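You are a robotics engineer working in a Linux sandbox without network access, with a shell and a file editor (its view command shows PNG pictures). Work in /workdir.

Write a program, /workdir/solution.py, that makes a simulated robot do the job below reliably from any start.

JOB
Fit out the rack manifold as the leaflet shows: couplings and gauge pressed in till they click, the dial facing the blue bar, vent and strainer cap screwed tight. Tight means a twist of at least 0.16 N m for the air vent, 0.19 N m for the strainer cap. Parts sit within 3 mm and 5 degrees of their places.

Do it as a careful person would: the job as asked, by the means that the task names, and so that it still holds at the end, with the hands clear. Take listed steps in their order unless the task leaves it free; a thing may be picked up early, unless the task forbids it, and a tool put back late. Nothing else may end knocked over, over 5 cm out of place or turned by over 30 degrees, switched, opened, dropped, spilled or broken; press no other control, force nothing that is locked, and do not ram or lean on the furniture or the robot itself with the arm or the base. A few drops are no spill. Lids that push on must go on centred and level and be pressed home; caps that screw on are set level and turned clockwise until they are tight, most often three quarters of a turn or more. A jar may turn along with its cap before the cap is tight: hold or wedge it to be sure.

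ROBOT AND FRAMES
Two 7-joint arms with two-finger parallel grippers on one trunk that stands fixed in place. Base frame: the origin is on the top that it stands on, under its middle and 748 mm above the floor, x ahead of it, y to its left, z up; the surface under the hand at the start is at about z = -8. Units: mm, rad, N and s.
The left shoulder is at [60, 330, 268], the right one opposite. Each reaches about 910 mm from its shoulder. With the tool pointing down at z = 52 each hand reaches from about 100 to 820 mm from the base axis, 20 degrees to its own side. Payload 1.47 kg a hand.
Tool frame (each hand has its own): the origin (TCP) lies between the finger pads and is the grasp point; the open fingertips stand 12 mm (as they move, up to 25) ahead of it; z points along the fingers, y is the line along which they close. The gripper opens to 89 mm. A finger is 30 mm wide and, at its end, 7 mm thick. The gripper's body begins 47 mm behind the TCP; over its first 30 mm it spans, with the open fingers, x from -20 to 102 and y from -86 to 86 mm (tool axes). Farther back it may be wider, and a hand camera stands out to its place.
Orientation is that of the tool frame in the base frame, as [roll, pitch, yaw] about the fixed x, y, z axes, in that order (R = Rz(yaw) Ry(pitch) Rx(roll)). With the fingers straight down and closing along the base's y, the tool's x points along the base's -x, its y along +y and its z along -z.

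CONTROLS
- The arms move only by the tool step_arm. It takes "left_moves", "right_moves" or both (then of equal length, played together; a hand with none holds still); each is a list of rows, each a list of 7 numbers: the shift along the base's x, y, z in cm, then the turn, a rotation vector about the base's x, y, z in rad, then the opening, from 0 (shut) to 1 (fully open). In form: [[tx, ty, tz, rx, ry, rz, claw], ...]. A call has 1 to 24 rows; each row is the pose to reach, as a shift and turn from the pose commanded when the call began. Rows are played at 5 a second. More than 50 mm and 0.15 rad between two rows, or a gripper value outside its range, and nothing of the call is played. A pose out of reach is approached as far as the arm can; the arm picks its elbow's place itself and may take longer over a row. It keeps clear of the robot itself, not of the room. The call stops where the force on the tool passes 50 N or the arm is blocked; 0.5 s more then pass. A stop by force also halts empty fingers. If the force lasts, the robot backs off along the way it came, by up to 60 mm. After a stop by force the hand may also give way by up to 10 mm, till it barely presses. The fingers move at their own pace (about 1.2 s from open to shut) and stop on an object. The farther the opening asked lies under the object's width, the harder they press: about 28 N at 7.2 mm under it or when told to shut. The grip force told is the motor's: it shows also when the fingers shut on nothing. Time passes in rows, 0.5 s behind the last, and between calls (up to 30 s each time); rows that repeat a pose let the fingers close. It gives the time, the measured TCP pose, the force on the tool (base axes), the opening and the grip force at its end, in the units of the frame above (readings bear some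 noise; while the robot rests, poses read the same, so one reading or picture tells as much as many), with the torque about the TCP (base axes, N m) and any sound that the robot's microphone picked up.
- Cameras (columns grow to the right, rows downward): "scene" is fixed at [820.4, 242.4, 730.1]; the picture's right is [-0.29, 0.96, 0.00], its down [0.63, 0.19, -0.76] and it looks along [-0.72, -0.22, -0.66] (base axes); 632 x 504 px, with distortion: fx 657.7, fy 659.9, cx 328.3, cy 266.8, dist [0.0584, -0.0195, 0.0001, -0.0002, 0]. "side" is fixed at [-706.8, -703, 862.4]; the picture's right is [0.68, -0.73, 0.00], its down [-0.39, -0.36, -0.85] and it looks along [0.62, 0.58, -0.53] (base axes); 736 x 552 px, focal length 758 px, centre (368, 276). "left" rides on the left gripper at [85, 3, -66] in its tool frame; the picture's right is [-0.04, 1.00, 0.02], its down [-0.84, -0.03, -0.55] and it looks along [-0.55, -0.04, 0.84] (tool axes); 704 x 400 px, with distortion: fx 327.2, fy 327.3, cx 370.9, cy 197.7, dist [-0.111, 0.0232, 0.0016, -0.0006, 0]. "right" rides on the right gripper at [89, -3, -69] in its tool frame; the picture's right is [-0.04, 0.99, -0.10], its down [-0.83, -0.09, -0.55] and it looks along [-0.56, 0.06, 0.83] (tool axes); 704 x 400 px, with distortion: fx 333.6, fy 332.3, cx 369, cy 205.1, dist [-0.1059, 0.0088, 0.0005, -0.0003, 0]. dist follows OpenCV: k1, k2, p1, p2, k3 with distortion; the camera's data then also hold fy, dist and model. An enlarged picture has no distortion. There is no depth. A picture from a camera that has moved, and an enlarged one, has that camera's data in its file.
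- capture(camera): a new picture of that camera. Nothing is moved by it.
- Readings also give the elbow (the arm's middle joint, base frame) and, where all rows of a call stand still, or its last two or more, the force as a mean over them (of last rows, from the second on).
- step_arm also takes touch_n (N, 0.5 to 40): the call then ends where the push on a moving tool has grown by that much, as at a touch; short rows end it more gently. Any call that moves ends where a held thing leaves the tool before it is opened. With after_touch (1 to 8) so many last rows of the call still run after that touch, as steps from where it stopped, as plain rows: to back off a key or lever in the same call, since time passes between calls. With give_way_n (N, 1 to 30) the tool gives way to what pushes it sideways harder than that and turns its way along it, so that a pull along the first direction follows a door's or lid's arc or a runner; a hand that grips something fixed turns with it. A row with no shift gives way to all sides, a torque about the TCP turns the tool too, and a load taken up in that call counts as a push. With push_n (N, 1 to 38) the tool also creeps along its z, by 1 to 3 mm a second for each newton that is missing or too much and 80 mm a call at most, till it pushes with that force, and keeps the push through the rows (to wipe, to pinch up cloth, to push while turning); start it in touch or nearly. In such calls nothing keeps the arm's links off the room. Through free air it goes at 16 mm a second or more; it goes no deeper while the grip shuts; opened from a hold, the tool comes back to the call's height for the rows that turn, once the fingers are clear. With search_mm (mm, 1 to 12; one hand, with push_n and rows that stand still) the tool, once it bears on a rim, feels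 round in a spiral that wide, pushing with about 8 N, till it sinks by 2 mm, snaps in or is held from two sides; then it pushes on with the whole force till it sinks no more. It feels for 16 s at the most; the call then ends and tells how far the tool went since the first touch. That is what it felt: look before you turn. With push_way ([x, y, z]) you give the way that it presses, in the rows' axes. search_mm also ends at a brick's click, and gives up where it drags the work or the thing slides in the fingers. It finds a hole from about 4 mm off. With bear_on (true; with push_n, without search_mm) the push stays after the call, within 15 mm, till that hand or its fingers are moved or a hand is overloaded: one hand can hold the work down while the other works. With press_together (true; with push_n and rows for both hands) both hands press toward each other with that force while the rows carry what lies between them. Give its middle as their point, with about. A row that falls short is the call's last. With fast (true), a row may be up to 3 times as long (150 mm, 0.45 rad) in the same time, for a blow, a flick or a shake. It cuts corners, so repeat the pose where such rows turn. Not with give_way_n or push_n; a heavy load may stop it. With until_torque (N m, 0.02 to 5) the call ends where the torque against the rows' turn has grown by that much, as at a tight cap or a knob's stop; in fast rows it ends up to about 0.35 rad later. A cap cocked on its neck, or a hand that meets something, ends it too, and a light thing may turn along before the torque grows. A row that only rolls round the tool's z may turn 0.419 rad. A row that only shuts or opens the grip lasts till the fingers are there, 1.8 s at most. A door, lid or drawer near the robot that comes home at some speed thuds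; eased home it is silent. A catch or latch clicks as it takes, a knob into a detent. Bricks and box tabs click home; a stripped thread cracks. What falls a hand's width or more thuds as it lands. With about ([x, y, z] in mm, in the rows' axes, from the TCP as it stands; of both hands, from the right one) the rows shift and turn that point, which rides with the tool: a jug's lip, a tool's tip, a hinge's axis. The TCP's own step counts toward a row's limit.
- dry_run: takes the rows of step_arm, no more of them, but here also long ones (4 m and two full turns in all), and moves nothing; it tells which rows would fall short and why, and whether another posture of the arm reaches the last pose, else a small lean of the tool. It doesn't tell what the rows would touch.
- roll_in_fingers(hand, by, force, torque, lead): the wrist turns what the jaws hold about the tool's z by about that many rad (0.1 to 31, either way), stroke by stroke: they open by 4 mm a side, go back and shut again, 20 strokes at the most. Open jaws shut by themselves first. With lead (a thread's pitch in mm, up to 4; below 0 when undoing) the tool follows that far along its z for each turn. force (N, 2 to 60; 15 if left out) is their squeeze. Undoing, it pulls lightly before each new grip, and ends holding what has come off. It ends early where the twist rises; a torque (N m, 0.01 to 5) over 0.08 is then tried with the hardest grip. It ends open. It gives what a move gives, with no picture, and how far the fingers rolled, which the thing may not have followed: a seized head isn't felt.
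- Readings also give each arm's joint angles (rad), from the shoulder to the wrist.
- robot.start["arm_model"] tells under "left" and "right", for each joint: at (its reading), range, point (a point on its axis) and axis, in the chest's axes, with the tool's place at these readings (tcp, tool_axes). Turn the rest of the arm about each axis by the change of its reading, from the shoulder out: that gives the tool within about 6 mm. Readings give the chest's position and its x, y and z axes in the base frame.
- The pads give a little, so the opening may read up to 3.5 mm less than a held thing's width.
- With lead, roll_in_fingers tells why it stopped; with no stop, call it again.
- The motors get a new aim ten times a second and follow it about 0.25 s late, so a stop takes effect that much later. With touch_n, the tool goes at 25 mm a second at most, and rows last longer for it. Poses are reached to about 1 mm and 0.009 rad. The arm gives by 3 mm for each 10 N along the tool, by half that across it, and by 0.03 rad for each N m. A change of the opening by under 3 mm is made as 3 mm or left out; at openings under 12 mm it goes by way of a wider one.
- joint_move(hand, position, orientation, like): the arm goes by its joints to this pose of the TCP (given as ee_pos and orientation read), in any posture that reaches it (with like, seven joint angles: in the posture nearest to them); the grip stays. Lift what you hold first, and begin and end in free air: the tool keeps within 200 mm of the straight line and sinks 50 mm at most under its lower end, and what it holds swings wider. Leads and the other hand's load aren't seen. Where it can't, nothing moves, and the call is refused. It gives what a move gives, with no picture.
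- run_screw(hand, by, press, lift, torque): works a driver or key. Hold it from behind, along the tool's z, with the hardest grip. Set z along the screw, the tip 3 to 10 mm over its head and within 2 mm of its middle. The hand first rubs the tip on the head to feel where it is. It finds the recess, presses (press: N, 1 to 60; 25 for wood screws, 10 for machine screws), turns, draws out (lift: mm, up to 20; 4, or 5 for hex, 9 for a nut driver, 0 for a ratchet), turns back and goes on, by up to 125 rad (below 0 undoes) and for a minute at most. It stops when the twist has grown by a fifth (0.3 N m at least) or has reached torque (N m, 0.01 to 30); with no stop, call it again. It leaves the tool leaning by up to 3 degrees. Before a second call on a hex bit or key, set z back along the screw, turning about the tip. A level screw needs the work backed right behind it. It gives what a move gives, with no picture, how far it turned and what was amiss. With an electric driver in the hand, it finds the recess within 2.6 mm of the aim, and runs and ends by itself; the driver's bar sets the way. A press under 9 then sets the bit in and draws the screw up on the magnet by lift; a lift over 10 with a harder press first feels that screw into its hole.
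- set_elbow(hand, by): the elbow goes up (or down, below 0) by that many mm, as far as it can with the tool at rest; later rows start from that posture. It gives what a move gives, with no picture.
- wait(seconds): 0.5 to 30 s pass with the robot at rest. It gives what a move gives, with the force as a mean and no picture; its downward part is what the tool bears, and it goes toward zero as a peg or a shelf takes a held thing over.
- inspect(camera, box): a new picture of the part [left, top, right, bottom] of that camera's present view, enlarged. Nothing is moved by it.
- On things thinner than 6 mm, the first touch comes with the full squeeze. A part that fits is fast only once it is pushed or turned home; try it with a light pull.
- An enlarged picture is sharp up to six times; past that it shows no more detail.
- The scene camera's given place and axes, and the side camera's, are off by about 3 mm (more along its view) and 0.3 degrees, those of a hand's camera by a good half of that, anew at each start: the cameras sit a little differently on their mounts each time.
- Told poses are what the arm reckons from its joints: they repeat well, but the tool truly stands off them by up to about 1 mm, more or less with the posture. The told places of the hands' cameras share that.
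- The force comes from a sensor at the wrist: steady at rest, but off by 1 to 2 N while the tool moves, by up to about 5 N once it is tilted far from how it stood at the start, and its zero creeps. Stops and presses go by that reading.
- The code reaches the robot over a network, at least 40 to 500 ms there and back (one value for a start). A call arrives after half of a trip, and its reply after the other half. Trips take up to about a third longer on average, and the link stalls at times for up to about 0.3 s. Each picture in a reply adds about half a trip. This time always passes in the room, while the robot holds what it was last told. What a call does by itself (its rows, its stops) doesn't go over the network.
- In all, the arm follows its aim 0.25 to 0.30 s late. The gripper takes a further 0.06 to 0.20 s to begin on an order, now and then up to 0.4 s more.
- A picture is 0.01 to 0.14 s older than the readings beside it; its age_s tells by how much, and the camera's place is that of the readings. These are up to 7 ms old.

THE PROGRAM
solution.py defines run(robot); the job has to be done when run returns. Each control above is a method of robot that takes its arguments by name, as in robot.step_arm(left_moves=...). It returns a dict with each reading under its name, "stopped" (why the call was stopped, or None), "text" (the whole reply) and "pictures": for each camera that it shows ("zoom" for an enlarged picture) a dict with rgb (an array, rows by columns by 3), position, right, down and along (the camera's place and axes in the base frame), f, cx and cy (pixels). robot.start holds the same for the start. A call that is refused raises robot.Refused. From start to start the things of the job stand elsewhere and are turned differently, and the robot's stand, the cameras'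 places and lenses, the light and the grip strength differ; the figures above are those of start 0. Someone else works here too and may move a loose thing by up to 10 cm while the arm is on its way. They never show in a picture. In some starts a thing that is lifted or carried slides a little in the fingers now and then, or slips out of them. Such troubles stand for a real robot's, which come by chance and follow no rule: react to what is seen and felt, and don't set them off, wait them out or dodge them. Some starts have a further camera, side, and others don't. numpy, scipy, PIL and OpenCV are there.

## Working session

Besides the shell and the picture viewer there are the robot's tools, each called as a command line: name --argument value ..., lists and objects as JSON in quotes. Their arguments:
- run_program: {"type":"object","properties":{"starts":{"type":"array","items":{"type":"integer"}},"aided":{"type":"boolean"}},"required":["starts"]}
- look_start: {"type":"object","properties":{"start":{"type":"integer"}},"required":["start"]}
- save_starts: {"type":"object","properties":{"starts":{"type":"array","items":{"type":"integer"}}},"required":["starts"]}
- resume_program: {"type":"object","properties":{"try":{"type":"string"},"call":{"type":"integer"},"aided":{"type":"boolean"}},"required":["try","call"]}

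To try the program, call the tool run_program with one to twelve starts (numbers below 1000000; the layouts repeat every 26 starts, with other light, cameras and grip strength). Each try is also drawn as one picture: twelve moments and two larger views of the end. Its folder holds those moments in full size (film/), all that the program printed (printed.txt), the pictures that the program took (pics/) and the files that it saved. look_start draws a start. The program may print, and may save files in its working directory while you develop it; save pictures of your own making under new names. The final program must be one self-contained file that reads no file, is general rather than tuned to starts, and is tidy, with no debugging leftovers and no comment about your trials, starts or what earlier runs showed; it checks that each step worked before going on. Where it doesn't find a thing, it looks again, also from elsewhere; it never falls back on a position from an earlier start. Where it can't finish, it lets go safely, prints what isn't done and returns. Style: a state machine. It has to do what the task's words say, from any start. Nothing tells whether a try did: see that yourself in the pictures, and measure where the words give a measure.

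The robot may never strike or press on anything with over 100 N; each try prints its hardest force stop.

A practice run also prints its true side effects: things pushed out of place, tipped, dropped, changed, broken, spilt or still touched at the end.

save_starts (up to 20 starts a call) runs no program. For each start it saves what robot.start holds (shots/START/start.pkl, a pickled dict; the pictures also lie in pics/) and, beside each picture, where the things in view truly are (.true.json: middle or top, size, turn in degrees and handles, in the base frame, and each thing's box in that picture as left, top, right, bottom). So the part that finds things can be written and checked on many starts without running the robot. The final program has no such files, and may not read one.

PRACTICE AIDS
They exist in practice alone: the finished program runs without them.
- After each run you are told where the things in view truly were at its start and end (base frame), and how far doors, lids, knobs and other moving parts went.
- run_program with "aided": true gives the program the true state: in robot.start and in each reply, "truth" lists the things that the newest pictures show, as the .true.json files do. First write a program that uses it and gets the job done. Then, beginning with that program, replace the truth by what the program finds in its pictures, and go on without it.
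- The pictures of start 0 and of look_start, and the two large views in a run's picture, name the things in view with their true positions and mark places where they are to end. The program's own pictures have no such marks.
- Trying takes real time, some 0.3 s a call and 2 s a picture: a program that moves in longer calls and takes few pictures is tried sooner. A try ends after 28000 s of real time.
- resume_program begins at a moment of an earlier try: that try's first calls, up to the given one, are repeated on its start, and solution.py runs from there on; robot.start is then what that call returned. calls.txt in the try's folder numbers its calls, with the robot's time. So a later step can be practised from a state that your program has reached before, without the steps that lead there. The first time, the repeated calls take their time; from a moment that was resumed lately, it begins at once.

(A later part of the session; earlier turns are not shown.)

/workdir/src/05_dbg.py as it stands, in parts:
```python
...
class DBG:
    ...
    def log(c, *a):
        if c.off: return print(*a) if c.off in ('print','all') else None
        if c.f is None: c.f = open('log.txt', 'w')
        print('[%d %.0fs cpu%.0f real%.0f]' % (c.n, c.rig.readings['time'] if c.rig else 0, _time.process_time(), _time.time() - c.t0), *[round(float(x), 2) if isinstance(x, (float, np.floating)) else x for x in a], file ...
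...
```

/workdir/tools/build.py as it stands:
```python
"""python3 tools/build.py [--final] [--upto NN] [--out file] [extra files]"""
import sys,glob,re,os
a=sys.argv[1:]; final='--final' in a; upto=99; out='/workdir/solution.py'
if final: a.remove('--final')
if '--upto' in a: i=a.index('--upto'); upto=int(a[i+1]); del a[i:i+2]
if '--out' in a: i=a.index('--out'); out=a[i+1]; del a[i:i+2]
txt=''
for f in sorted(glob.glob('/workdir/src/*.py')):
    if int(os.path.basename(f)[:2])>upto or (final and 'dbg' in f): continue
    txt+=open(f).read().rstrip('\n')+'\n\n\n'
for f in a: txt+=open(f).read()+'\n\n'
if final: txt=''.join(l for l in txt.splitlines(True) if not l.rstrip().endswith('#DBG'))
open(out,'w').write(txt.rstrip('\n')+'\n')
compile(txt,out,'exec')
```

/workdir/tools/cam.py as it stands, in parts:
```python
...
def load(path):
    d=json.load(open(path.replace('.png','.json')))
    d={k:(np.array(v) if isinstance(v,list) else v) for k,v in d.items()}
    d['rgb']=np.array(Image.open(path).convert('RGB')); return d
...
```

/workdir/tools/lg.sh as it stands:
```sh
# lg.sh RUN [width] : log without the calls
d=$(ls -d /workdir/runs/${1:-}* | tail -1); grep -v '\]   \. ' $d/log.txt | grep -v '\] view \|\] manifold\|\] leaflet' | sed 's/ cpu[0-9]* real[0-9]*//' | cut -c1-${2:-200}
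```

```bash
cd /workdir && bash tools/log.sh 029 210 | grep -v "HELD" | sed -n '/STATE insert cap/,/STATE find cap/p;/STATE insert vent/,$p' | sed 's/ q \[[^]]*\]//' | cut -c1-220; cat tools/log.sh; ls runs/029*
```

```text
[340 728s] STATE insert cap
[340 728s] refused [-1.24 -0.5   0.6   2.6  -1.21 -0.24 -0.33]
[341 734s]   . step_ r  [437.4, -619.4, 272.2] F [0.4, -1.4, -1.2] T [0.05, -0.02, 0.07] w 41.2 27.1 q7 -0.46  {'stops so far': '1, the hardest at 50 N'}
[342 736s]   . step_ r  [502.3, -522.8, 303.1] F [-0.7, -1.4, -1.3] T [0.02, -0.17, 0.21] w 41.2 26.7 q7 -0.6  {'stops so far': '1, the hardest at 50 N'}
[342 736s] refused [-1.48 -0.71  1.07  2.46 -2.47 -1.17 -0.12]
[343 742s]   . step_ r  [472.0, -333.2, 237.2] F [-1.7, 0.0, -1.2] T [0.01, -0.28, 0.02] w 41.2 27.1 q7 -0.07  {'stops so far': '1, the hardest at 50 N'}
[344 747s]   . step_ r  [303.3, -317.2, 181.9] F [0.5, 0.7, -0.1] T [-0.09, 0.05, -0.01] w 41.2 26.1 q7 0.26  {'stops so far': '1, the hardest at 50 N'}
[346 751s]   . step_ r {'touch_n': 3.0} [302.8, -316.4, 129.7] F [0.0, 0.5, -0.1] T [-0.07, 0.0, -0.01] w 41.2 26.8 q7 0.31  {'stops so far': '1, the hardest at 50 N'}
[347 752s]   . step_ r {'touch_n': 3.0} [303.2, -316.4, 118.9] F [0.0, 0.2, -0.1] T [-0.03, -0.01, -0.01] w 41.2 26.7 q7 0.34  {'stops so far': '1, the hardest at 50 N'}
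[349 755s]   . step_ r {'touch_n': 3.0} [303.2, -316.5, 114.7] F [0.0, 0.5, 0.4] T [-0.05, 0.0, 0.0] w 41.2 26.7 q7 0.35 row 6  force on the tool changed by as much as was asked; the commanded pose now lies on 
[349 755s] SET strainer cap depth 2.55 short 3.08 [0.19 0.16 3.03]
[350 761s]   . step_ r {'search_mm': 4, 'push_n': 8, 'push_way': [0, 0, -1]} [302.5, -315.8, 113.7] F [0.9, 0.3, 0.5] T [-0.08, -0.01, -0.02] w 41.2 26.2 q7 0.34 row 4 (right hand): it sank and bears again, or 
[350 761s] SEARCHED short 2.03 [-0.51  0.86  2.03]
[350 761s] SETBACK the strainer cap does not go into its port
[350 761s] STATE recover cap
[351 762s]   . step_ r  [302.0, -314.6, 129.9] F [-0.8, -0.2, 12.1] T [0.1, -0.09, 0.02] w 29.1 4.7 q7 0.3 row 4  force on the tool passed its limit at 52 N (the readings are from after the stop); the commande 
[351 762s] SETBACK the right arm was stopped on its way
[351 762s] STATE recover cap
[352 765s]   . step_ r  [302.3, -314.5, 130.1] F [0.1, 0.3, 0.0] T [-0.04, 0.01, -0.02] w 52.1 0.1 q7 0.31  {'stops so far': '2, the hardest at 52 N'}
[353 767s]   . step_ r  [300.8, -314.4, 178.6] F [0.2, 0.2, -0.2] T [-0.04, 0.02, -0.01] w 52.1 0.0 q7 0.26  {'stops so far': '2, the hardest at 52 N'}
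[353 767s] STATE choose cap
[353 767s] STATE find cap
[391 840s] STATE insert vent
[392 842s]   . joint r  [324.0, -682.9, 149.6] F [0.6, 0.2, 0.0] T [-0.03, 0.0, -0.01] w 26.9 27.9 q7 -0.63  {'stops so far': '2, the hardest at 52 N'}
[393 844s]   . joint r  [304.2, -518.7, 67.0] F [-0.5, 1.2, -0.2] T [-0.14, -0.12, 0.05] w 26.9 27.9 q7 -1.52  {'stops so far': '2, the hardest at 52 N'}
[394 846s]   . joint r  [315.2, -400.8, 166.7] F [-1.5, 1.2, -0.7] T [-0.04, -0.12, -0.09] w 26.9 28.2 q7 -2.42  {'stops so far': '2, the hardest at 52 N'}
[396 849s]   . step_ r {'touch_n': 3.0} [315.0, -400.4, 117.2] F [-1.6, 1.2, -0.5] T [-0.06, -0.14, -0.1] w 26.9 27.8 q7 -2.43  {'stops so far': '2, the hardest at 52 N'}
[397 851s]   . step_ r {'touch_n': 3.0} [315.7, -401.9, 104.7] F [-2.0, 1.2, -0.5] T [-0.06, -0.15, -0.14] w 26.9 27.3 q7 -2.43  {'stops so far': '2, the hardest at 52 N'}
[399 855s]   . step_ r {'touch_n': 3.0} [315.0, -400.3, 95.0] F [-1.0, 2.2, -0.8] T [0.0, -0.18, -0.14] w 26.9 28.0 q7 -2.44  {'stops so far': '2, the hardest at 52 N'}
[399 855s] SET air vent depth 4.6 short None [-0.33  0.66 -1.5 ]
[400 856s]   . step_ r  [315.0, -400.3, 95.0] F [-1.7, 1.2, 0.1] T [-0.03, -0.14, -0.12] w 29.7 0.0 q7 -2.44  {'stops so far': '2, the hardest at 52 N'}
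[401 858s]   . step_ r  [315.0, -400.3, 95.0] F [-1.7, 1.2, 0.2] T [-0.03, -0.12, -0.11] w 36.7 0.1 q7 -2.44  {'stops so far': '2, the hardest at 52 N'}
[402 860s]   . step_ r  [315.0, -400.9, 166.4] F [-1.7, 1.0, 0.1] T [-0.02, -0.13, -0.13] w 36.7 0.1 q7 -2.43  {'stops so far': '2, the hardest at 52 N'}
[403 860s] TRUE air vent true-model [ 0.1 -0.  -0.2]  tilt 0 yaw -63.0 model yaw -63 foot/top [0.3 0.2]
[403 860s] STATE fasten vent
[403 860s] STATE screw vent
[404 862s]   . joint r  [376.9, -602.6, 100.3] F [0.5, 0.4, 0.4] T [-0.06, 0.03, 0.01] w 36.7 0.1 q7 -1.96  {'stops so far': '2, the hardest at 52 N'}
[405 864s]   . joint r  [506.7, -648.4, 213.2] F [0.7, -1.2, -0.5] T [0.07, 0.03, 0.01] w 36.7 0.0 q7 -1.46  {'stops so far': '2, the hardest at 52 N'}
[406 866s]   . joint r  [307.6, -385.8, 156.0] F [0.3, 0.5, 0.5] T [-0.06, 0.04, 0.0] w 36.7 0.0 q7 -0.47  {'stops so far': '2, the hardest at 52 N'}
[407 869s]   . step_ r {'touch_n': 3.0} [308.0, -385.8, 118.2] F [0.0, 0.3, 0.0] T [-0.04, -0.02, 0.0] w 36.7 0.0 q7 -0.49  {'stops so far': '2, the hardest at 52 N'}
[408 871s]   . step_ r {'touch_n': 3.0} [308.1, -386.3, 105.5] F [0.2, 0.4, 0.3] T [-0.05, 0.01, 0.01] w 36.7 0.0 q7 -0.5  {'stops so far': '2, the hardest at 52 N'}
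[409 873s]   . step_ r  [308.3, -385.9, 105.5] F [1.2, 2.3, 0.1] T [0.0, 0.01, 0.0] w 26.9 28.4 q7 -0.49  {'stops so far': '2, the hardest at 52 N'}
[410 874s]   . step_ r  [308.3, -385.9, 105.5] F [0.0, 1.7, 3.1] T [0.0, -0.01, 0.01] w 26.9 27.6 q7 -0.49  {'stops so far': '2, the hardest at 52 N'}
[411 878s]   . step_ r {'until_torque': 0.096} [308.1, -386.1, 105.1] F [0.3, 1.9, 3.5] T [-0.01, -0.01, 0.02] w 26.9 28.5 q7 0.98  {'stops so far': '2, the hardest at 52 N'}
[411 878s] STROKE 1.9 1.9 [0.1 1.5 3.2] 0.01
[412 880s]   . step_ r  [308.2, -385.9, 104.1] F [0.2, 0.4, 0.2] T [-0.05, -0.01, 0.0] w 36.4 0.0 q7 0.98  {'stops so far': '2, the hardest at 52 N'}
[413 882s]   . step_ r  [308.1, -385.9, 104.4] F [0.2, 0.5, 0.2] T [-0.06, 0.0, 0.01] w 36.4 0.0 q7 -2.05  {'stops so far': '2, the hardest at 52 N'}
[414 884s]   . step_ r  [308.2, -385.9, 104.5] F [0.7, -0.1, 0.3] T [-0.05, 0.0, 0.01] w 26.3 28.0 q7 -2.05  {'stops so far': '2, the hardest at 52 N'}
[415 889s]   . step_ r {'until_torque': 0.096} [308.4, -385.6, 103.7] F [0.1, 0.4, 0.2] T [-0.03, 0.0, 0.01] w 26.3 27.4 q7 0.96  {'stops so far': '2, the hardest at 52 N'}
[415 889s] STROKE 3.8 5.7 [-0.1  0.  -0.1] 0.0
[416 891s]   . step_ r  [308.4, -385.6, 103.7] F [0.3, 0.2, 0.1] T [-0.03, 0.03, 0.0] w 36.4 0.0 q7 0.96  {'stops so far': '2, the hardest at 52 N'}
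[417 894s]   . step_ r  [308.6, -385.4, 103.6] F [0.4, 0.3, 0.1] T [-0.03, 0.05, 0.01] w 36.4 0.0 q7 -2.04  {'stops so far': '2, the hardest at 52 N'}
[418 896s]   . step_ r  [308.4, -385.4, 103.6] F [-0.7, 0.5, 0.3] T [-0.05, 0.02, 0.0] w 25.5 27.8 q7 -2.04  {'stops so far': '2, the hardest at 52 N'}
[419 901s]   . step_ r {'until_torque': 0.096} [308.1, -386.1, 102.8] F [-0.6, -0.7, 0.4] T [-0.02, 0.01, -0.01] w 25.5 28.0 q7 0.96  {'stops so far': '2, the hardest at 52 N'}
[419 901s] STROKE 3.8 9.5 [-0.8 -1.1  0.1] -0.01
[420 903s]   . step_ r  [308.1, -386.1, 102.8] F [0.2, 0.2, 0.4] T [-0.02, 0.0, 0.0] w 36.7 0.1 q7 0.95  {'stops so far': '2, the hardest at 52 N'}
[421 906s]   . step_ r  [308.5, -386.0, 102.9] F [0.4, 0.5, 0.2] T [-0.06, 0.04, 0.01] w 36.7 0.1 q7 -2.04  {'stops so far': '2, the hardest at 52 N'}
[422 908s]   . step_ r  [308.3, -385.7, 103.0] F [0.5, 0.3, 0.2] T [-0.04, 0.05, 0.02] w 26.3 27.9 q7 -2.04  {'stops so far': '2, the hardest at 52 N'}
[423 914s]   . step_ r {'until_torque': 0.096} [308.1, -386.1, 102.3] F [0.0, 0.2, 0.3] T [-0.05, 0.0, 0.03] w 26.3 27.6 q7 0.96  {'stops so far': '2, the hardest at 52 N'}
[423 914s] STROKE 3.81 13.3 [-0.2 -0.2  0. ] 0.01
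[424 916s]   . step_ r  [308.1, -386.0, 102.3] F [0.3, 0.3, 0.2] T [-0.04, 0.01, 0.01] w 36.4 0.0 q7 0.96  {'stops so far': '2, the hardest at 52 N'}
[425 919s]   . step_ r  [309.0, -385.3, 101.7] F [0.1, 0.1, 0.3] T [-0.01, 0.0, 0.01] w 36.4 0.1 q7 -2.06  {'stops so far': '2, the hardest at 52 N'}
[426 921s]   . step_ r  [308.5, -385.2, 101.7] F [0.2, 0.3, 0.2] T [-0.03, 0.04, 0.02] w 26.9 27.8 q7 -2.06  {'stops so far': '2, the hardest at 52 N'}
[427 926s]   . step_ r {'until_torque': 0.096} [307.8, -386.1, 101.0] F [-1.2, -3.1, 0.3] T [-0.06, 0.06, 0.01] w 26.9 28.0 q7 0.96  {'stops so far': '2, the hardest at 52 N'}
[427 926s] STROKE 3.81 17.11 [-1.4 -3.5  0. ] -0.01
[428 927s]   . step_ r  [307.9, -385.9, 101.7] F [0.3, 0.3, 0.1] T [-0.04, 0.03, 0.01] w 36.4 0.0 q7 0.95  {'stops so far': '2, the hardest at 52 N'}
[429 930s]   . step_ r  [308.1, -385.9, 101.5] F [0.4, 0.3, 0.2] T [-0.03, 0.04, 0.01] w 36.4 0.1 q7 -2.05  {'stops so far': '2, the hardest at 52 N'}
[430 932s]   . step_ r  [308.2, -385.9, 101.4] F [1.1, 0.2, 0.3] T [-0.05, 0.01, 0.02] w 26.3 27.6 q7 -2.05  {'stops so far': '2, the hardest at 52 N'}
[431 937s]   . step_ r {'until_torque': 0.096} [308.3, -385.7, 100.8] F [0.4, 0.5, 0.4] T [-0.06, 0.02, 0.0] w 26.3 27.6 q7 0.95  {'stops so far': '2, the hardest at 52 N'}
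[431 937s] STROKE 3.81 20.92 [0.2 0.1 0.1] -0.02
[432 939s]   . step_ r  [308.3, -385.7, 100.7] F [0.2, 0.3, 0.2] T [-0.04, 0.01, 0.01] w 36.4 0.1 q7 0.94  {'stops so far': '2, the hardest at 52 N'}
[433 942s]   . step_ r  [308.6, -385.5, 101.1] F [0.4, 0.4, 0.2] T [-0.05, 0.04, 0.01] w 36.4 0.1 q7 -2.07  {'stops so far': '2, the hardest at 52 N'}
[434 944s]   . step_ r  [308.4, -385.4, 101.1] F [-1.0, 0.7, 0.4] T [-0.05, 0.05, -0.01] w 26.0 28.2 q7 -2.07  {'stops so far': '2, the hardest at 52 N'}
[435 946s]   . step_ r {'until_torque': 0.096} [308.5, -385.5, 101.0] F [0.4, 0.5, 0.3] T [-0.03, 0.04, -0.12] w 26.0 27.8 q7 -1.79 row 3  torque grew by the amount asked; the commanded pose is now the measured
[435 946s] STROKE 0.47 21.39 [0.2 0.1 0. ] -0.11
[436 948s]   . step_ r  [308.5, -385.5, 101.0] F [0.3, 0.1, 0.4] T [-0.05, 0.04, 0.13] w 26.0 27.8 q7 -1.77  {'stops so far': '2, the hardest at 52 N'}
[436 948s] TIGHTEN 0.14
[437 950s]   . step_ r  [308.5, -385.5, 100.9] F [0.6, 0.3, 0.3] T [-0.05, 0.05, 0.14] w 26.0 28.4 q7 -1.75  {'stops so far': '2, the hardest at 52 N'}
[437 950s] TIGHTEN 0.15
[438 951s]   . step_ r  [308.5, -385.5, 100.9] F [0.3, 0.4, 0.4] T [-0.05, 0.01, 0.17] w 26.0 27.5 q7 -1.74  {'stops so far': '2, the hardest at 52 N'}
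[438 951s] TIGHTEN 0.18
[439 953s]   . step_ r  [308.5, -385.5, 100.9] F [-0.1, 0.3, 0.3] T [-0.06, 0.0, 0.18] w 26.0 27.6 q7 -1.72  {'stops so far': '2, the hardest at 52 N'}
[439 953s] TIGHTEN 0.19
[440 955s]   . step_ r  [308.5, -385.5, 100.9] F [0.3, 0.5, 0.4] T [-0.08, 0.02, 0.23] w 26.0 27.6 q7 -1.7  {'stops so far': '2, the hardest at 52 N'}
[440 955s] TIGHTEN 0.24
[441 957s]   . step_ r  [308.5, -385.5, 100.9] F [0.2, 0.5, 0.4] T [-0.08, 0.0, 0.0] w 36.7 0.0 q7 -1.69  {'stops so far': '2, the hardest at 52 N'}
[441 957s] SCREWED 21.39
[442 958s]   . step_ r  [308.0, -385.6, 156.0] F [0.4, 0.2, 0.3] T [-0.03, 0.04, 0.0] w 36.7 0.0 q7 -1.65  {'stops so far': '2, the hardest at 52 N'}
[442 958s] STATE step_done vent
[443 958s] TRUE air vent true-model [ 0.1 -0.  -0.1]  tilt 0 yaw 144.0 model yaw -63 foot/top [0.4 0.3]
[443 958s] STATE choose vent
[443 958s] PLAN [ 429.65 -657.38   10.13] lying right insert cost 1.5 z [-0.94  0.   -0.34] x [-0.34  0.    0.94] open 62.17
[443 958s] STATE pick gauge
[444 962s]   . step_ r  [308.1, -385.7, 155.7] F [0.4, 0.4, 0.3] T [-0.05, 0.05, 0.0] w 61.9 0.2 q7 -1.65  {'stops so far': '2, the hardest at 52 N'}
[445 964s]   . joint r  [609.0, -624.3, 344.9] F [-0.4, -1.3, -1.2] T [-0.01, -0.14, 0.19] w 61.9 0.0 q7 -0.92  {'stops so far': '2, the hardest at 52 N'}
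[446 966s]   . joint r  [449.6, -661.7, 98.0] F [0.8, 0.3, 0.2] T [-0.04, 0.07, 0.02] w 61.9 0.2 q7 -0.19  {'stops so far': '2, the hardest at 52 N'}
[447 966s] TRUE gauge true-model [-1.3  0.3 -1.1]  tilt 90 yaw 78.0 model yaw 0 foot/top [-11.1   9.9]
[448 968s]   . step_ r  [449.6, -661.7, 98.2] F [0.8, 0.3, 0.8] T [-0.03, 0.05, 0.03] w 61.9 0.1 q7 -0.2  {'stops so far': '2, the hardest at 52 N'}
[449 972s]   . step_ r {'touch_n': 3.0} [450.4, -661.3, 40.5] F [0.7, 0.5, 0.7] T [-0.07, 0.05, 0.03] w 61.9 0.0 q7 -0.16  {'stops so far': '2, the hardest at 52 N'}
[450 974s]   . step_ r {'touch_n': 3.0} [450.5, -661.1, 28.3] F [0.7, 0.5, 0.6] T [-0.07, 0.04, 0.03] w 61.9 0.1 q7 -0.15  {'stops so far': '2, the hardest at 52 N'}
[451 976s]   . step_ r {'touch_n': 3.0} [450.1, -661.4, 23.3] F [0.4, 0.7, 1.2] T [-0.07, 0.02, 0.04] w 61.9 0.0 q7 -0.15 row 9  force on the tool changed by as much as was asked; the commanded pose now lies on
[451 976s] BENCH error -0.85
[452 978s]   . step_ r {'touch_n': 3.0} [450.5, -661.3, 27.2] F [0.7, 0.4, 0.5] T [-0.05, 0.05, 0.03] w 61.9 0.1 q7 -0.15  {'stops so far': '2, the hardest at 52 N'}
[453 980s]   . step_ r  [450.4, -661.4, 27.2] F [0.9, 0.4, 0.8] T [-0.06, 0.03, 0.03] w 44.8 27.7 q7 -0.15  {'stops so far': '2, the hardest at 52 N'}
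[453 980s] TAKE miss [ 0.25 -0.01  0.27] width 44.8 45.17
[455 982s]   . step_ r  [450.4, -660.9, 97.9] F [0.6, 0.5, -0.7] T [-0.06, 0.04, 0.03] w 44.8 27.5 q7 -0.2  {'stops so far': '2, the hardest at 52 N'}
[455 982s] STATE insert gauge
[455 982s] refused [-1.15  0.74  0.94  1.8   0.09  1.92 -2.45]
[456 988s]   . step_ r  [420.2, -473.2, 105.6] F [-0.2, 0.7, -0.2] T [-0.11, -0.11, 0.05] w 44.8 27.8 q7 -1.38  {'stops so far': '2, the hardest at 52 N'}
[457 993s]   . step_ r  [381.0, -361.6, 179.2] F [-0.5, 1.0, -0.1] T [-0.09, -0.15, 0.08] w 44.8 27.4 q7 -2.2  {'stops so far': '2, the hardest at 52 N'}
[459 996s]   . step_ r {'touch_n': 3.0} [380.4, -361.0, 136.5] F [-0.4, 0.8, -0.1] T [-0.09, -0.14, 0.06] w 44.8 28.0 q7 -2.23  {'stops so far': '2, the hardest at 52 N'}
[460 998s]   . step_ r {'touch_n': 3.0} [380.5, -361.2, 124.7] F [-0.5, 0.9, -0.2] T [-0.08, -0.14, 0.06] w 44.8 27.2 q7 -2.24  {'stops so far': '2, the hardest at 52 N'}
[462 1002s]   . step_ r {'touch_n': 3.0} [381.0, -361.5, 111.2] F [-0.3, 1.1, 1.3] T [-0.07, -0.12, 0.09] w 44.8 27.9 q7 -2.25 row 17  force on the tool changed by as much as was asked; the commanded pose now l
[462 1002s] SET gauge depth 11.65 short 2.23 [ 0.46 -0.14  2.08]
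[463 1004s]   . step_ r  [380.9, -361.5, 111.2] F [-0.2, 0.9, 1.0] T [-0.06, -0.11, 0.09] w 44.8 27.9 q7 -2.25  {'stops so far': '2, the hardest at 52 N'}
[464 1005s]   . step_ r  [380.9, -361.5, 111.2] F [-0.3, 1.0, 0.5] T [-0.07, -0.1, 0.1] w 47.9 0.1 q7 -2.25  {'stops so far': '2, the hardest at 52 N'}
[465 1007s]   . step_ r  [380.9, -361.5, 111.2] F [-0.3, 1.1, 0.7] T [-0.09, -0.11, 0.11] w 55.2 0.0 q7 -2.25  {'stops so far': '2, the hardest at 52 N'}
[466 1009s]   . step_ r  [380.7, -360.9, 178.7] F [-0.4, 0.7, 0.6] T [-0.07, -0.12, 0.04] w 55.2 0.0 q7 -2.21  {'stops so far': '2, the hardest at 52 N'}
[467 1009s] TRUE gauge true-model [ 0.2 -0.6  0.3]  tilt 0 yaw -131.0 model yaw -41 foot/top [0.4 0.2]
[467 1009s] STATE fasten gauge
[467 1009s] STATE turn_dial gauge
[468 1011s]   . joint r  [422.3, -430.1, 178.9] F [-1.5, 1.3, 0.5] T [-0.07, -0.12, -0.08] w 55.2 0.0 q7 -2.11  {'stops so far': '2, the hardest at 52 N'}
[469 1012s]   . joint r  [422.2, -429.6, 128.4] F [-1.6, 1.3, 0.2] T [-0.04, -0.11, -0.09] w 54.9 0.1 q7 -2.15  {'stops so far': '2, the hardest at 52 N'}
[470 1012s] TRUE gauge true-model [ 0.2 -0.6  0.3]  tilt 0 yaw -131.0 model yaw -41 foot/top [0.4 0.2]
[471 1014s]   . joint r  [422.4, -430.5, 248.7] F [-1.5, 1.2, 0.4] T [-0.05, -0.12, -0.08] w 55.2 0.0 q7 -2.04  {'stops so far': '2, the hardest at 52 N'}
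[472 1017s]   . joint r  [345.8, -269.2, 161.6] F [1.0, -1.6, -0.3] T [0.1, 0.09, -0.07] w 55.2 0.0 q7 -2.49  {'stops so far': '2, the hardest at 52 N'}
[473 1017s] TRUE gauge true-model [ 0.2 -0.6  0.3]  tilt 0 yaw -131.0 model yaw -41 foot/top [0.4 0.2]
[474 1019s]   . step_ r  [345.9, -269.3, 161.6] F [1.2, -1.5, -0.3] T [0.09, 0.1, -0.08] w 39.2 0.0 q7 -2.49  {'stops so far': '2, the hardest at 52 N'}
[475 1020s]   . joint r  [346.1, -269.2, 211.7] F [1.2, -1.4, -0.1] T [0.1, 0.09, -0.1] w 39.2 0.0 q7 -2.61  {'stops so far': '2, the hardest at 52 N'}
[476 1023s]   . joint r  [366.4, -349.5, 175.6] F [0.3, 0.3, 0.3] T [-0.04, 0.03, 0.01] w 39.2 0.1 q7 -0.92  {'stops so far': '2, the hardest at 52 N'}
[477 1026s]   . step_ r {'touch_n': 3.0} [366.8, -349.2, 137.3] F [0.4, 0.6, 0.3] T [-0.08, 0.04, 0.0] w 38.9 0.0 q7 -0.92  {'stops so far': '2, the hardest at 52 N'}
[478 1028s]   . step_ r {'touch_n': 3.0} [367.3, -349.5, 125.2] F [0.4, 0.4, 0.3] T [-0.05, 0.04, 0.01] w 38.9 0.1 q7 -0.93  {'stops so far': '2, the hardest at 52 N'}
[479 1030s]   . step_ r  [367.4, -349.5, 125.3] F [0.5, 0.4, 0.3] T [-0.06, 0.06, 0.01] w 21.3 28.5 q7 -0.92  {'stops so far': '2, the hardest at 52 N'}
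[480 1031s]   . step_ r  [366.9, -349.3, 125.3] F [1.3, 0.3, 2.7] T [-0.08, 0.0, 0.01] w 21.3 28.1 q7 -0.92  {'stops so far': '2, the hardest at 52 N'}
[481 1033s]   . step_ r  [366.8, -349.0, 125.3] F [0.4, 0.4, 3.7] T [-0.05, 0.07, 0.0] w 21.3 27.8 q7 -1.64  {'stops so far': '2, the hardest at 52 N'}
[482 1035s]   . step_ r  [366.5, -349.9, 124.4] F [0.4, 0.4, 0.3] T [-0.04, 0.05, 0.01] w 39.5 0.0 q7 -1.64  {'stops so far': '2, the hardest at 52 N'}
[483 1037s]   . step_ r  [366.4, -349.5, 175.4] F [0.3, 0.4, 0.1] T [-0.04, 0.04, 0.01] w 39.5 0.2 q7 -1.63  {'stops so far': '2, the hardest at 52 N'}
[484 1037s] TRUE gauge true-model [0.2 0.4 0.3]  tilt 0 yaw -86.0 model yaw 4 foot/top [0.4 0.2]
[484 1037s] STATE press gauge
[485 1039s]   . step_ r  [366.3, -349.4, 175.3] F [0.2, 0.5, 0.3] T [-0.07, 0.02, 0.01] w 0.0 22.9 q7 -1.63  {'stops so far': '2, the hardest at 52 N'}
[486 1040s]   . joint r  [367.2, -349.7, 202.7] F [0.3, 0.3, 0.0] T [-0.04, 0.03, 0.01] w 0.0 22.8 q7 -1.69  {'stops so far': '2, the hardest at 52 N'}
[487 1042s]   . step_ r {'touch_n': 3.0} [366.1, -349.3, 178.6] F [0.5, 0.3, 0.3] T [-0.05, 0.05, 0.01] w 0.0 22.6 q7 -1.7  {'stops so far': '2, the hardest at 52 N'}
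[488 1044s]   . step_ r {'touch_n': 3.0} [366.8, -348.7, 167.5] F [0.1, 0.3, 0.3] T [-0.04, 0.0, 0.01] w 0.0 22.7 q7 -1.68  {'stops so far': '2, the hardest at 52 N'}
[489 1048s]   . step_ r {'touch_n': 3.0} [367.1, -349.6, 152.5] F [0.3, 0.3, 0.6] T [-0.06, 0.04, 0.01] w 0.0 23.0 q7 -1.69 row 17  force on the tool changed by as much as was asked; the commanded pose now lies
[489 1048s] PRESS gauge high 0.52
[490 1050s]   . step_ r  [367.1, -349.9, 152.4] F [0.5, 0.5, 7.0] T [-0.09, 0.03, 0.02] w 0.0 21.8 q7 -1.7  {'stops so far': '2, the hardest at 52 N'}
[491 1052s]   . step_ r  [366.8, -349.6, 152.3] F [0.8, 0.2, 12.2] T [-0.08, 0.01, 0.01] w 0.0 22.5 q7 -1.7  {'stops so far': '2, the hardest at 52 N'}
[492 1053s]   . step_ r  [367.1, -349.4, 152.2] F [0.4, 0.0, 17.2] T [-0.02, 0.04, 0.01] w 0.0 21.5 q7 -1.69  {'stops so far': '2, the hardest at 52 N'}
[493 1055s]   . step_ r  [367.3, -349.6, 151.3] F [0.4, 1.8, 22.3] T [-0.05, 0.05, -0.03] w 0.0 21.9 q7 -1.7  {'heard': 'snap', 'stops so far': '2, the hardest at 52 N'}
[494 1056s]   . step_ r  [367.1, -349.5, 151.3] F [1.8, -0.2, 15.1] T [-0.12, 0.02, 0.02] w 0.0 22.0 q7 -1.69  {'stops so far': '2, the hardest at 52 N'}
[495 1058s]   . step_ r  [367.2, -349.5, 151.4] F [0.4, -0.5, 3.9] T [-0.09, 0.05, 0.01] w 0.0 22.8 q7 -1.69  {'stops so far': '2, the hardest at 52 N'}
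[495 1058s] PRESSED 23.0 0.42
[496 1060s]   . step_ r  [366.6, -349.2, 202.2] F [0.3, 0.4, 0.2] T [-0.06, 0.03, 0.0] w 0.0 22.4 q7 -1.69  {'stops so far': '2, the hardest at 52 N'}
[496 1060s] STATE step_done gauge
[497 1060s] TRUE gauge true-model [0.2 0.4 0.3]  tilt 0 yaw -86.0 model yaw 4 foot/top [0.4 0.2]
[497 1060s] STATE choose gauge
[497 1060s] STATE finish gauge
[498 1063s]   . joint r  [205.4, -686.8, 372.6] F [0.3, 0.4, 0.2] T [-0.06, 0.03, 0.01] w 0.0 22.9 q7 -0.83  {'stops so far': '2, the hardest at 52 N'}
[499 1066s]   . joint r  [-205.8, -628.9, 517.8] F [0.5, 0.1, 0.3] T [-0.01, 0.05, 0.0] w 0.0 22.3 q7 0.01  {'stops so far': '2, the hardest at 52 N'}
d=$(ls -d /workdir/runs/${1:-}* | tail -1); cat $d/log.txt | sed 's/ cpu[0-9]* real[0-9]*//; s/ q \[[^]]* \([-0-9.]\+\) *\]/ q7 \1/; s/stopped in row/row/; s/(.* hand): the//' | cut -c1-${2:-230}
calls.txt
dbg.pkl
film
film.png
log.txt
pics
printed.txt
solution.py
```

```bash
cd /workdir && bash tools/lg.sh 029 170 | grep "HELD" | cut -c1-150; cat tools/held.py; cat tools/plan1.py; cat tools/sv.py
```

```text
[53 127s] HELD taken red coupling true-model [ 1.3 -1.1  0.3] [-1.7  0.4 -0.3] tilt 90 yaw -143.0 model yaw -17 foot/top [-10.5  11. ]
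[58 139s] HELD above red coupling true-model [ 0.1 -0.8 -1.1] [-1.1 -0.1  0.8] tilt 0 yaw 93.0 model yaw 94 foot/top [-0.6 -0.7]
[61 144s] HELD over red coupling true-model [ 0.7 -0.8 -0.4] [-0.4 -0.7  0.8] tilt 0 yaw 93.0 model yaw 93 foot/top [-0.8 -0.9]
[116 256s] HELD taken red coupling true-model [-0.8 -0.5  0.3] [0.9 0.4 0. ] tilt 90 yaw 148.0 model yaw -132 foot/top [-10.7  11.2]
[121 263s] HELD above red coupling true-model [ 0.1  0.6 -1.4] [1.3 0.6 0.6] tilt 0 yaw -176.0 model yaw -176 foot/top [-0.9 -1. ]
[124 269s] HELD over red coupling true-model [-0.7  0.  -0.9] [ 1.   0.  -0.3] tilt 0 yaw -176.0 model yaw -176 foot/top [-0.3 -0.4]
[159 345s] HELD taken red coupling true-model [ 1.1 -1.   0.1] [ 0.8 -0.8  1. ] tilt 90 yaw 14.0 model yaw 74 foot/top [-15.   16.2]
[164 355s] HELD above red coupling true-model [-1.4 -0.3 -0.9] [1.7 0.1 0.1] tilt 2 yaw -42.0 model yaw -176 foot/top [-1.3 -1.4]
[167 360s] HELD over red coupling true-model [-0.2 -0.1 -1.7] [ 1.  -0.1  1.4] tilt 1 yaw -42.0 model yaw -176 foot/top [-1.1 -1.2]
[199 422s] HELD taken blue coupling true-model [-0.7 -0.8  0.7] [ 1.3 -0.1 -0.3] tilt 90 yaw 141.0 model yaw -59 foot/top [-10.3  11.7]
[203 429s] HELD above blue coupling true-model [-0.8 -0.4 -1.5] [ 1.7 -0.3 -0.2] tilt 0 yaw -176.0 model yaw -176 foot/top [-1.  -1.1]
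[206 435s] HELD over blue coupling true-model [-0.1  0.3 -1.7] [1.7 0.3 0.5] tilt 0 yaw -176.0 model yaw -176 foot/top [-1.2 -1.3]
[235 504s] HELD taken blue coupling true-model [-0.7  1.3 -0.4] [-1.4 -0.3  0.4] tilt 90 yaw 47.0 model yaw 58 foot/top [-11.4  10.5]
[241 514s] HELD above blue coupling true-model [ 1.3  0.1 -1.8] [-1.8  0.   1.3] tilt 0 yaw -176.0 model yaw -176 foot/top [-1.3 -1.4]
[244 519s] HELD over blue coupling true-model [ 0.2  0.4 -1. ] [-1.  -0.4  0.2] tilt 0 yaw -175.0 model yaw -176 foot/top [-0.5 -1.6]
[276 591s] HELD taken blue coupling true-model [-0.6  1.   0.4] [-1.3  0.   0. ] tilt 90 yaw -150.0 model yaw 112 foot/top [-10.3  11.1]
[280 598s] HELD above blue coupling true-model [-0.8  0.4 -1. ] [-1.2 -0.1 -0.5] tilt 1 yaw 162.0 model yaw 162 foot/top [-0.5 -0.5]
[283 604s] HELD over blue coupling true-model [-0.8  0.4 -0.9] [-1.1 -0.2 -0.5] tilt 1 yaw 162.0 model yaw 162 foot/top [-1.4 -1.4]
[311 670s] HELD taken strainer true-model [-0.5  0.4 -1. ] [ 0.4 -0.7  1. ] tilt 1 yaw -82.0 model yaw 0 foot/top [-0.9 -1.1]
[314 674s] HELD above strainer true-model [-0.2  0.1 -0.6] [ 0.1 -0.2  0.6] tilt 1 yaw -78.0 model yaw 4 foot/top [-1.5 -0.7]
[317 679s] HELD over strainer true-model [ 0.   0.4 -1.2] [ 0.7 -0.1  1.1] tilt 1 yaw -78.0 model yaw 4 foot/top [-1.1 -0.3]
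[339 725s] HELD taken strainer cap true-model [-1.2  0.  -1.1] [-1.1  0.4  1.1] tilt 0 yaw 56.0 model yaw 0 foot/top [-1.  -1.2]
[345 747s] HELD above strainer cap true-model [-0.2 -0.8 -1.2] [-0.3 -0.8  1.2] tilt 0 yaw -143.0 model yaw 162 foot/top [-1.1 -1.3]
[348 752s] HELD over strainer cap true-model [-0.2 -0.6 -1.2] [-0.2 -0.6  1.2] tilt 0 yaw -143.0 model yaw 161 foot/top [-1.1 -1.3]
[390 838s] HELD taken air vent true-model [ 2.1 -0.8  0.8] [ 1.8  0.5 -1.5] tilt 90 yaw -98.0 model yaw 117 foot/top [-13.2  13.7]
[395 846s] HELD above air vent true-model [ 0.3 -1.1  1.6] [ 1.1 -0.3 -1.6] tilt 0 yaw -63.0 model yaw -63 foot/top [1.2 2.1]
[398 851s] HELD over air vent true-model [-0.2 -0.2  1.4] [ 1.3 -0.2 -0.6] tilt 0 yaw -63.0 model yaw -63 foot/top [2.  1.9]
[454 980s] HELD taken gauge true-model [-1.6  0.3  0.2] [-1.6  0.   0.3] tilt 90 yaw 78.0 model yaw 173 foot/top [-9.5 10.9]
[458 993s] HELD above gauge true-model [-0.1 -0.5 -2. ] [-1.9 -0.5  0.4] tilt 0 yaw -131.0 model yaw -41 foot/top [-1.9 -2.1]
[461 998s] HELD over gauge true-model [ 0.2  0.2 -2.3] [-2.2  0.3  0.7] tilt 0 yaw -131.0 model yaw -41 foot/top [-2.2 -1.4]
import sys; sys.path.insert(0,'/workdir/tools')
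from acc import *
ims=[]
for run in sys.argv[1:]:
    vs,no=views(g,run); r=[n for n in no if n['tag']=='check'][0]; M=Manifold(*r['numbers']); room=Room(Rig(Fake(2))); room.set_manifold(M); V={v.n:v for v in vs}
    for b in r['leaflet']: B=Box.__new__(Box); B.__dict__.update(b); room.leaflet.append(B)
    for v in vs: v.bench_tones=r['tones'][v.camera]
    for n in no:
        if n['tag']=='dial': print('dial',dial_marks(V[n['n']],Part(GAUGE,M.scale,n['pose'])))
        if n['tag']!='held': continue
        v=V[n['n']]; K=[k for k in KINDS if k.name==n['kind']][0]; p=Part(K,M.scale,n['pose']); T=n['tool']; room.in_ports={k:Part(STEPS[k],M.scale,q) for k,q in n['ports'].items()}
        cov=room.cover(v); f,m=fit_in_hand(v,cov,p,T); ts=[t for t in v.truth if t['name']==NAME[K.name]]
        t=min(ts,key=lambda t:norm(t['centre']-p.centre)) if ts else None; s=unit(p.centre-v.eye); B=np.array([s,np.cross(T[:3,1],s)]).T
        print(n['n'],n['what'][:5],K.name[:8],'fit(depth,across)',((f.centre-p.centre)@B).round(1),'rot %.1f match %.2f'%(np.degrees(turn_between(p.pose,f.pose)@T[:3,1]),m),'true',t and ((t['centre']-p.centre)@B).round(1),t and t['tilt'])
        ims.append(overlay(v,cov,f,str(n['n'])))
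save(vcat([hcat(ims[i:i+9]) for i in range(0,min(len(ims),36),9)]))
import sys; sys.path.insert(0,'/workdir/tools')
from rooms import *
def load_room(l):
    d=pickle.load(open('/workdir/tools/room_%d.pkl'%l,'rb')); mk=Mock(l,g); rig=Rig(mk); room=Room(rig); room.set_manifold(Manifold(*d['numbers'])); room.bare=d['bare']
    for b in d['leaflet']: B=Box.__new__(Box); B.__dict__.update(b); room.leaflet.append(B)
    room.loose=[Part(KINDS[k],room.manifold.scale,p) for k,p in d['loose']]; room.map_unknown()
    for h in HANDS: q=park_posture(rig.arms[h]); mk.put(h,q,rig.arms[h].chain(q[None])[2][0])
    rig.readings.update(mk.r); return rig,room
if __name__=='__main__':
  for l in map(int,sys.argv[1:]):
    rig,room=load_room(l); T=Tactics(rig,room); M=room.manifold; out=[]; t0=time.time()
    for port,K in STEPS.items():
        ps=[p for p in room.loose if p.kind is K]; ds={p:T.direct(p,port) for p in ps}; p=min(ps,key=lambda p:ds[p].cost if ds[p] else 99); txt=''
        if not ds[p]:
            for p in ps:
                r=T.relay(p,port)
                if r:
                    rs=T.rests(p,port); d=T.put_downs(r.hand,p,r.grip,*rs)[0]
                    txt='R%s%.0f/%.0f>'%(r.hand[0],r.cost-d.cost,r.grip.width); p.pose=rs[0][d.index].pose; ds[p]=T.direct(p,port); break
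            else: txt='NONE(%s %s)'%(port,[(len(T.picks(p,grips_on(p))),p.centre.round().tolist()) for p in ps])
        if ds[p]: txt+='%s%.0f'%(ds[p].hand[0],ds[p].cost)
        room.loose.remove(p); p.pose=pose_of(turn((M.numbers[3]-np.pi/2)*UP),M.mouth(port)-K.entry*UP); room.in_ports[port]=p
        if K is not STRAINER:
            n=[len(T.approaches(h,[p.pose@top_grip(p,a).hold for a in around(12)],K.top_grip[1]+12 if K not in(RED,BLUE) else 0,p,lift=40)) for h in HANDS]
            if max(n)<(1 if K in(RED,BLUE) else 12): txt+='!%s d%.0f'%(n,min(norm((p.centre-a.shoulder)[:2]) for a in rig.arms.values()))
        out.append(txt)
    print(l,'%.0fs'%(time.time()-t0),*out,flush=True)
import sys; sys.path.insert(0,'/workdir/tools')
from off import *; from cam import *
g=lib()
vs,_=views(g,sys.argv[1])
h=[v for v in vs if v.camera in('left','right')]
if len(sys.argv)>2: h=[v for v in vs if v.n in map(int,sys.argv[2].split(','))]
k=float(sys.argv[3]) if len(sys.argv)>3 else .55
ims=[]
for v in h:
    im=cv2.resize(v.rgb,None,fx=k,fy=k,interpolation=cv2.INTER_AREA); cv2.putText(im,'%d %s'%(v.n,v.camera),(3,14),0,.5,(255,255,0),1); ims.append(im)
n=max(1,int(1600/(704*k)))
save(vcat([hcat(ims[i:i+n]) for i in range(0,len(ims),n)]))
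```

```bash
cd /workdir && python3 - <<'E'
import re,collections
L=open('runs/029_start2/log.txt').read().splitlines()
last=(0,0,0,0); S=collections.defaultdict(lambda:[0,0,0,0])
for l in L:
    m=re.match(r'\[(\d+) (\d+)s cpu(\d+) real(\d+)\]\s+(.*)',l)
    if not m: continue
    n,t,c,r=map(int,m.groups()[:4]); w=m.group(5).split(); k=w[1] if w[0]=='.' else w[0]
    if 'touch_n' in l: k+='touch'
    if 'search' in l: k+='search'
    for i,v in enumerate((n,t,c,r)): S[k][i]+=v-last[i]
    last=(n,t,c,r)
for k,v in sorted(S.items(),key=lambda kv:-kv[1][3])[:12]: print(k,v)
print(last)
E
cat tools/selfc.py | head -40; cat exp/e12.py | head -50; cat tools/why2.py
```

```text
step_ [190, 440, 4, 322]
joint [133, 296, 6, 209]
step_touch [96, 248, 0, 169]
step_search [7, 82, 0, 90]
TRUE [33, 0, 6, 29]
HELD [30, 0, 0, 25]
PLAN [0, 0, 23, 22]
STATE [0, 0, 19, 18]
view [8, 0, 2, 8]
manifold [1, 0, 2, 2]
leaflet [0, 0, 0, 1]
SETBACK [1, 0, 0, 1]
(499, 1066, 64, 897)
import sys,glob,pickle,re,collections
for f in('00_head','10_geometry','20_arm'): exec(open(f'src/{f}.py').read())
np.set_printoptions(suppress=True,linewidth=200,precision=0)
d=pickle.load(open('shots/0/start.pkl','rb')); rec=pickle.load(open('runs/011_start0/rec.pkl','rb'))
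arms={h:Arm(d['arm_model'][h],pose_of(np.eye(3),d['chest position'])) for h in HANDS}
res=collections.defaultdict(list); why=collections.Counter()
for n,(h,D,dd,w,q,qo,txt) in enumerate(rec):
    m=re.search(r'\(row (\d+): ([^;]*); short by ([\d.]+)',txt); why[m and m[2]]+=1
    if not m: continue
    A=arms[h]; c=d['pictures'][h]; mount=inverse(A.tool)@pose_of(np.stack([c['right'],c['down'],c['along']],1),c['position'])
    r=int(m[1]); out=[]
    for f in (r/24-float(m[3])/norm(dd),r/24):
        T=shifted(D,dd*f); qq=A.solve(T[None],q[None],30)[0]; P,Dr,_=A.chain(qq); C,rr=A.link_balls(P,Dr); C=C[0]
        pb=palm_balls(mount); fb=finger_balls(w)
        groups={'fing':(carry(T,fb[:,:3]),fb[:,3]),'palm':(carry(T,pb[:-2,:3]),pb[:-2,3]),'cam':(carry(T,pb[-2:,:3]),pb[-2:,3]),'wrist':(C[9:],rr[9:])}
        S=stand_solids(); obs={'drum':S[:2],'plate':S[2:3],'pole':S[3:4],'pads':S[4:],'col':arms['left'].column+arms['right'].column}
        g={(a,o):clearance(obs[o],groups[a][0][None],groups[a][1],200.)[0] for a in groups for o in obs if o!='pads'}
        for a in groups:
            cc,r2=groups[a] if a!='wrist' else (C[13:],rr[13:]); g[a,'sh']=(norm(cc[:,None]-C[:6])-r2[:,None]-rr[:6]).min()
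        k=min(g,key=g.get); out.append(round(g[k]))
    res[(m[2][-22:],k,n//22)].append(tuple(out))
print(why)
for k in sorted(res): v=np.array(res[k]); print(k,len(v),'ok',np.percentile(v[:,0],[0,50,100]),'fail',np.percentile(v[:,1],[0,50,100]))
def run(robot):
    import pickle
    rig=Rig(robot); rec=[]
    def rays(h,base,angs,sw):
        for a in angs:
          for z,t in ((100,0),(20,0),(20,.5)):
            A=rig.aim[h]; d=level(a); rows=[]
            for r in np.linspace(260,99,24):
                T=turned(pose_of(A[:3,:3],np.array([*base,z])+d*r),np.cross(UP,d)*t)
                rows.append([*((T-A)[:3,3]/10).tolist(),*turn_between(A,T).tolist(),.45])
            rec.append((h,base,a,z,t,sw,A,rig.joints(h),rig.joints(other(h)),robot.dry_run(**{h+'_moves':rows})['text'] if hasattr(robot,'dry_run') else ''))
    park(rig,'right'); goto(rig,'left',[down([260,0,250],np.pi)],40,10)
    for sw in (-.7,-1.45,-2.3):
        q=park_posture(rig.arms['right']); q[0]=sw; Planner(rig,'right',world(rig)).travel(q)
        rays('left',(60,-330),(.2,.6,1.,1.5),sw)
    park(rig,'right'); rays('left',(60,330),(-.2,-1),0)
    park(rig,'left'); goto(rig,'right',[down([260,0,250],np.pi)],40,10)
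    rays('right',(60,330),(-.2,-.6,-1.,-1.5),-1.45); rays('right',(60,-330),(.2,1),0)
    pickle.dump(rec,open('rec.pkl','wb'))
import sys; sys.path.insert(0,'/workdir/tools')
from plan1 import *
def parts_of_gap(self,joints):
    points, directions, poses = self.arm.chain(joints)
    links, link_radii = self.arm.link_balls(points, directions)
    outer = np.concatenate([links[:, 11:], self.placed(poses, self.rough_tool)], 1)
    radii = np.r_[link_radii[11:], self.rough_tool[:, 3]]
    return np.array([clearance(self.columns, outer, radii, 50.0),
                  ball_gap(outer[:, 2:], radii[2:], links[:, :6], link_radii[:6]) - 18,
                  ball_gap(outer[:, 8:], radii[8:], links[:, 9:12], link_radii[9:12]) - 10,
                  ball_gap(outer, radii, *self.partner) - 14,
                  ball_gap(links[:, 5:11], link_radii[5:11], *self.partner) - 14,self.tool_gap(poses), clearance(self.solids, links[:, 5:], link_radii[5:] + 10, 50.0)]).T
def report(rig,room,p,poses,w):
    for h in HANDS:
        P=Planner(rig,h,room.solids(p),w,other_parked=True); poses=np.array(poses); tg=P.tool_gap(poses)
        g['JOINT_MARGIN']=-0.3; idx,q=P.arm.postures(poses); g['JOINT_MARGIN']=.14
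        if not len(idx): print(h,'no ik'); continue
        G=np.c_[parts_of_gap(P,q),(P.arm.room(q)-.14)*100]; seen=set()
        for k in np.argsort(-G.min(1)):
            if idx[k] in seen: continue
            seen.add(idx[k]); print('  ',h[0],idx[k],G[k].round(),q[k])
            if len(seen)>3: break
if __name__=='__main__':
  for l,port in ((9,'vent'),(4,'vent'),(17,'cap'),(3,'cap')):
    rig,room=load_room(l); M=room.manifold; K=STEPS[port]; room.loose=[]
    if l==9: print(rig.arms['right'].low,rig.arms['right'].high, 'col,shoulder,forearm,partner,partner2,tool,links,joint')
    p=Part(K,M.scale,pose_of(np.eye(3),M.mouth(port)-K.entry*UP)); print(l,port,p.centre)
    report(rig,room,p,[p.pose@top_grip(p,a).hold for a in around(12)],K.top_grip[1]+12)
  for l,c in ((1,(147,-301)),(14,(187,-259)),(17,(166,-354)),(24,(218,-29))):
    rig,room=load_room(l); p=min(room.loose,key=lambda p:norm(p.centre[:2]-c)); room.loose=[p]; print(l,p.kind.name,p.centre)
    gs=grips_on(p)
    for w in {x.width for x in gs}:
        poses=np.array([p.pose@x.hold for x in gs if x.width==w]); tg=Planner(rig,'left',room.solids(p),w+8).tool_gap(poses); print(' w',w,tg.max(),(tg>0).sum())
        if tg.max()>-3: report(rig,room,p,poses[tg>-3],w+8)
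```

```bash
cd /workdir && python3 - <<'E'
import json,glob,collections
C=collections.Counter()
for s in range(130,156):
    names=set()
    for f in glob.glob(f'shots/{s}/pics/*.true.json')+glob.glob(f'shots/{s}/*.true.json'):
        d=json.load(open(f)); d=d if isinstance(d,list) else d.get('things',d)
        names|={t['name'] for t in d}
    C.update(names)
print(C)
E
cat tools/off.py tools/acc.py | head -70
```

```text
Counter()
import pickle,subprocess,sys,numpy as np
def lib(*extra,upto=99):
    import os
    out='/tmp/lib_%d.py'%os.getpid()
    subprocess.check_call(['python3','/workdir/tools/build.py','--out',out,'--upto',str(upto),*extra])
    g={'__name__':'lib'}; exec(compile(open(out).read(),out,'exec'),g); g['DBG'].off='print'; g.pop('__name__'); return g
class Fake:
    class Refused(Exception): pass
    def __init__(s,i): s.start=pickle.load(open(f'/workdir/shots/{i}/start.pkl','rb'))
class Mock(Fake):
    """kinematic stand-in: no contact, pictures are the start's"""
    def __init__(s,i,g):
        super().__init__(i); s.g=g; s.rig=g['Rig'](Fake(i)); s.r={k:v for k,v in s.start.items() if k!='pictures'}; s.r['stopped']=None
        s.cmd=dict(s.rig.aim)
    def put(s,h,q,T):
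        s.r[h+'_joint angles']=q.tolist(); s.r[h+'_ee_pos']=T[:3,3].round(1).tolist(); s.r[h+'_orientation']=s.g['Rotation'].from_matrix(T[:3,:3]).as_euler('xyz').tolist(); s.cmd[h]=T
    def step_arm(s,**k):
        g=s.g
        for h in g['HANDS']:
            if h+'_moves' in k:
                T0=s.cmd[h]
                for row in k[h+'_moves']:
                    T=g['shifted'](g['turned'](T0,np.array(row[3:6])),np.array(row[:3])*10)
                    q,ok=s.rig.arms[h].solve(T[None],np.array([s.r[h+'_joint angles']])); s.put(h,q[0],T); s.r[h+'_width']=row[6]*88.7; s.r['time']+=.2
        return dict(s.r)
    def joint_move(s,hand,position,orientation,like):
        g=s.g; T=g['pose_of'](g['Rotation'].from_euler('xyz',orientation).as_matrix(),position)
        q,ok=s.rig.arms[hand].solve(T[None],np.array([like])); s.put(hand,q[0],T); s.r['time']+=2; return dict(s.r)
    def capture(s,camera): return dict(s.r,pictures=s.start['pictures'])
    def inspect(s,camera,box): return dict(s.r,pictures={'zoom':s.start['pictures'][camera]})
    def wait(s,seconds): return dict(s.r)
def views(g,run):
    import glob,cv2
    d=pickle.load(open(glob.glob(f'/workdir/runs/{run}*/dbg.pkl')[-1],'rb')); out=[]
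    for v in d['views']:
        V=g['View'].__new__(g['View']); V.__dict__.update(v); V.rgb=cv2.imdecode(v['png'],1); V.size=np.array(V.rgb.shape[1::-1]); V.robot_balls=v['balls'].astype(float); out.append(V)
    return out,d['notes']
def truths(vs):
    T={}
    for v in vs:
        for t in v.truth: T[t['name'],tuple(t['centre'])]=t
    return list(T.values())
"""fit accuracy from true poses in all views"""
import sys; sys.path.insert(0,'/workdir/tools')
from rooms import *
KN={v:[k for k in KINDS if k.name==n][0] for n,v in NAME.items()}
def true_parts(t,scale,bench):
    K=KN[t['name']]; c=np.array([*t['centre'][:2],bench]); y=np.radians(t['yaw'])
    if t['tilt']<45: return resting(K,scale,'standing',c,y-np.pi/2,0)
    return resting(K,scale,'lying',c,y+np.pi+(np.pi/2 if K.head else 0),K.length/2)
def overlay(v,cov,p,txt=''):
    P=Patch(v,cov,p.centre,52,.6); im=cv2.remap(v.rgb,P.pixels.astype(np.float32),None,1); im=(255*(im/255.)**.7).astype(np.uint8); d,dr=P.draw(p)
    im[(P.cover<np.minimum(d,1e5))&(np.indices(d.shape).sum(0)%6==0)]=(255,0,255)
    for m in dr.values(): im[m^ndimage.binary_erosion(m)]=(255,255,0)
    cv2.putText(im,txt,(2,11),0,.38,(255,255,255),1); return im
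if __name__=='__main__':
    E={}; bad=[]
    for st in range(130,145):
        vs,no=views(g,'0*_start%d'%st); r=[n for n in no if n['tag']=='room'][0]; M=Manifold(*r['numbers']); T=truths(vs)
        for v in vs: v.pose=v.told@r['corr'][v.camera]; v.bench_tones=r['tones'][v.camera]
        M,corr=adjust(M,vs,{}); room=Room(Rig(Fake(st%26))); room.set_manifold(M); retone(vs,M)
        for v in vs:
            if v.camera not in HANDS or v.eye[2]>340: continue
            cov=room.cover(v)
            for t in T:
                if t['name'] not in KN or (sys.argv[1:] and not any(a in t['name'] for a in sys.argv[1:])): continue
                p=true_parts(t,M.scale,room.bench)
                if not v.shows(p.centre,30): continue
                iv=patch_for(v,cov,p,1.2).judge(p)[0]
                if iv<.9: continue
```

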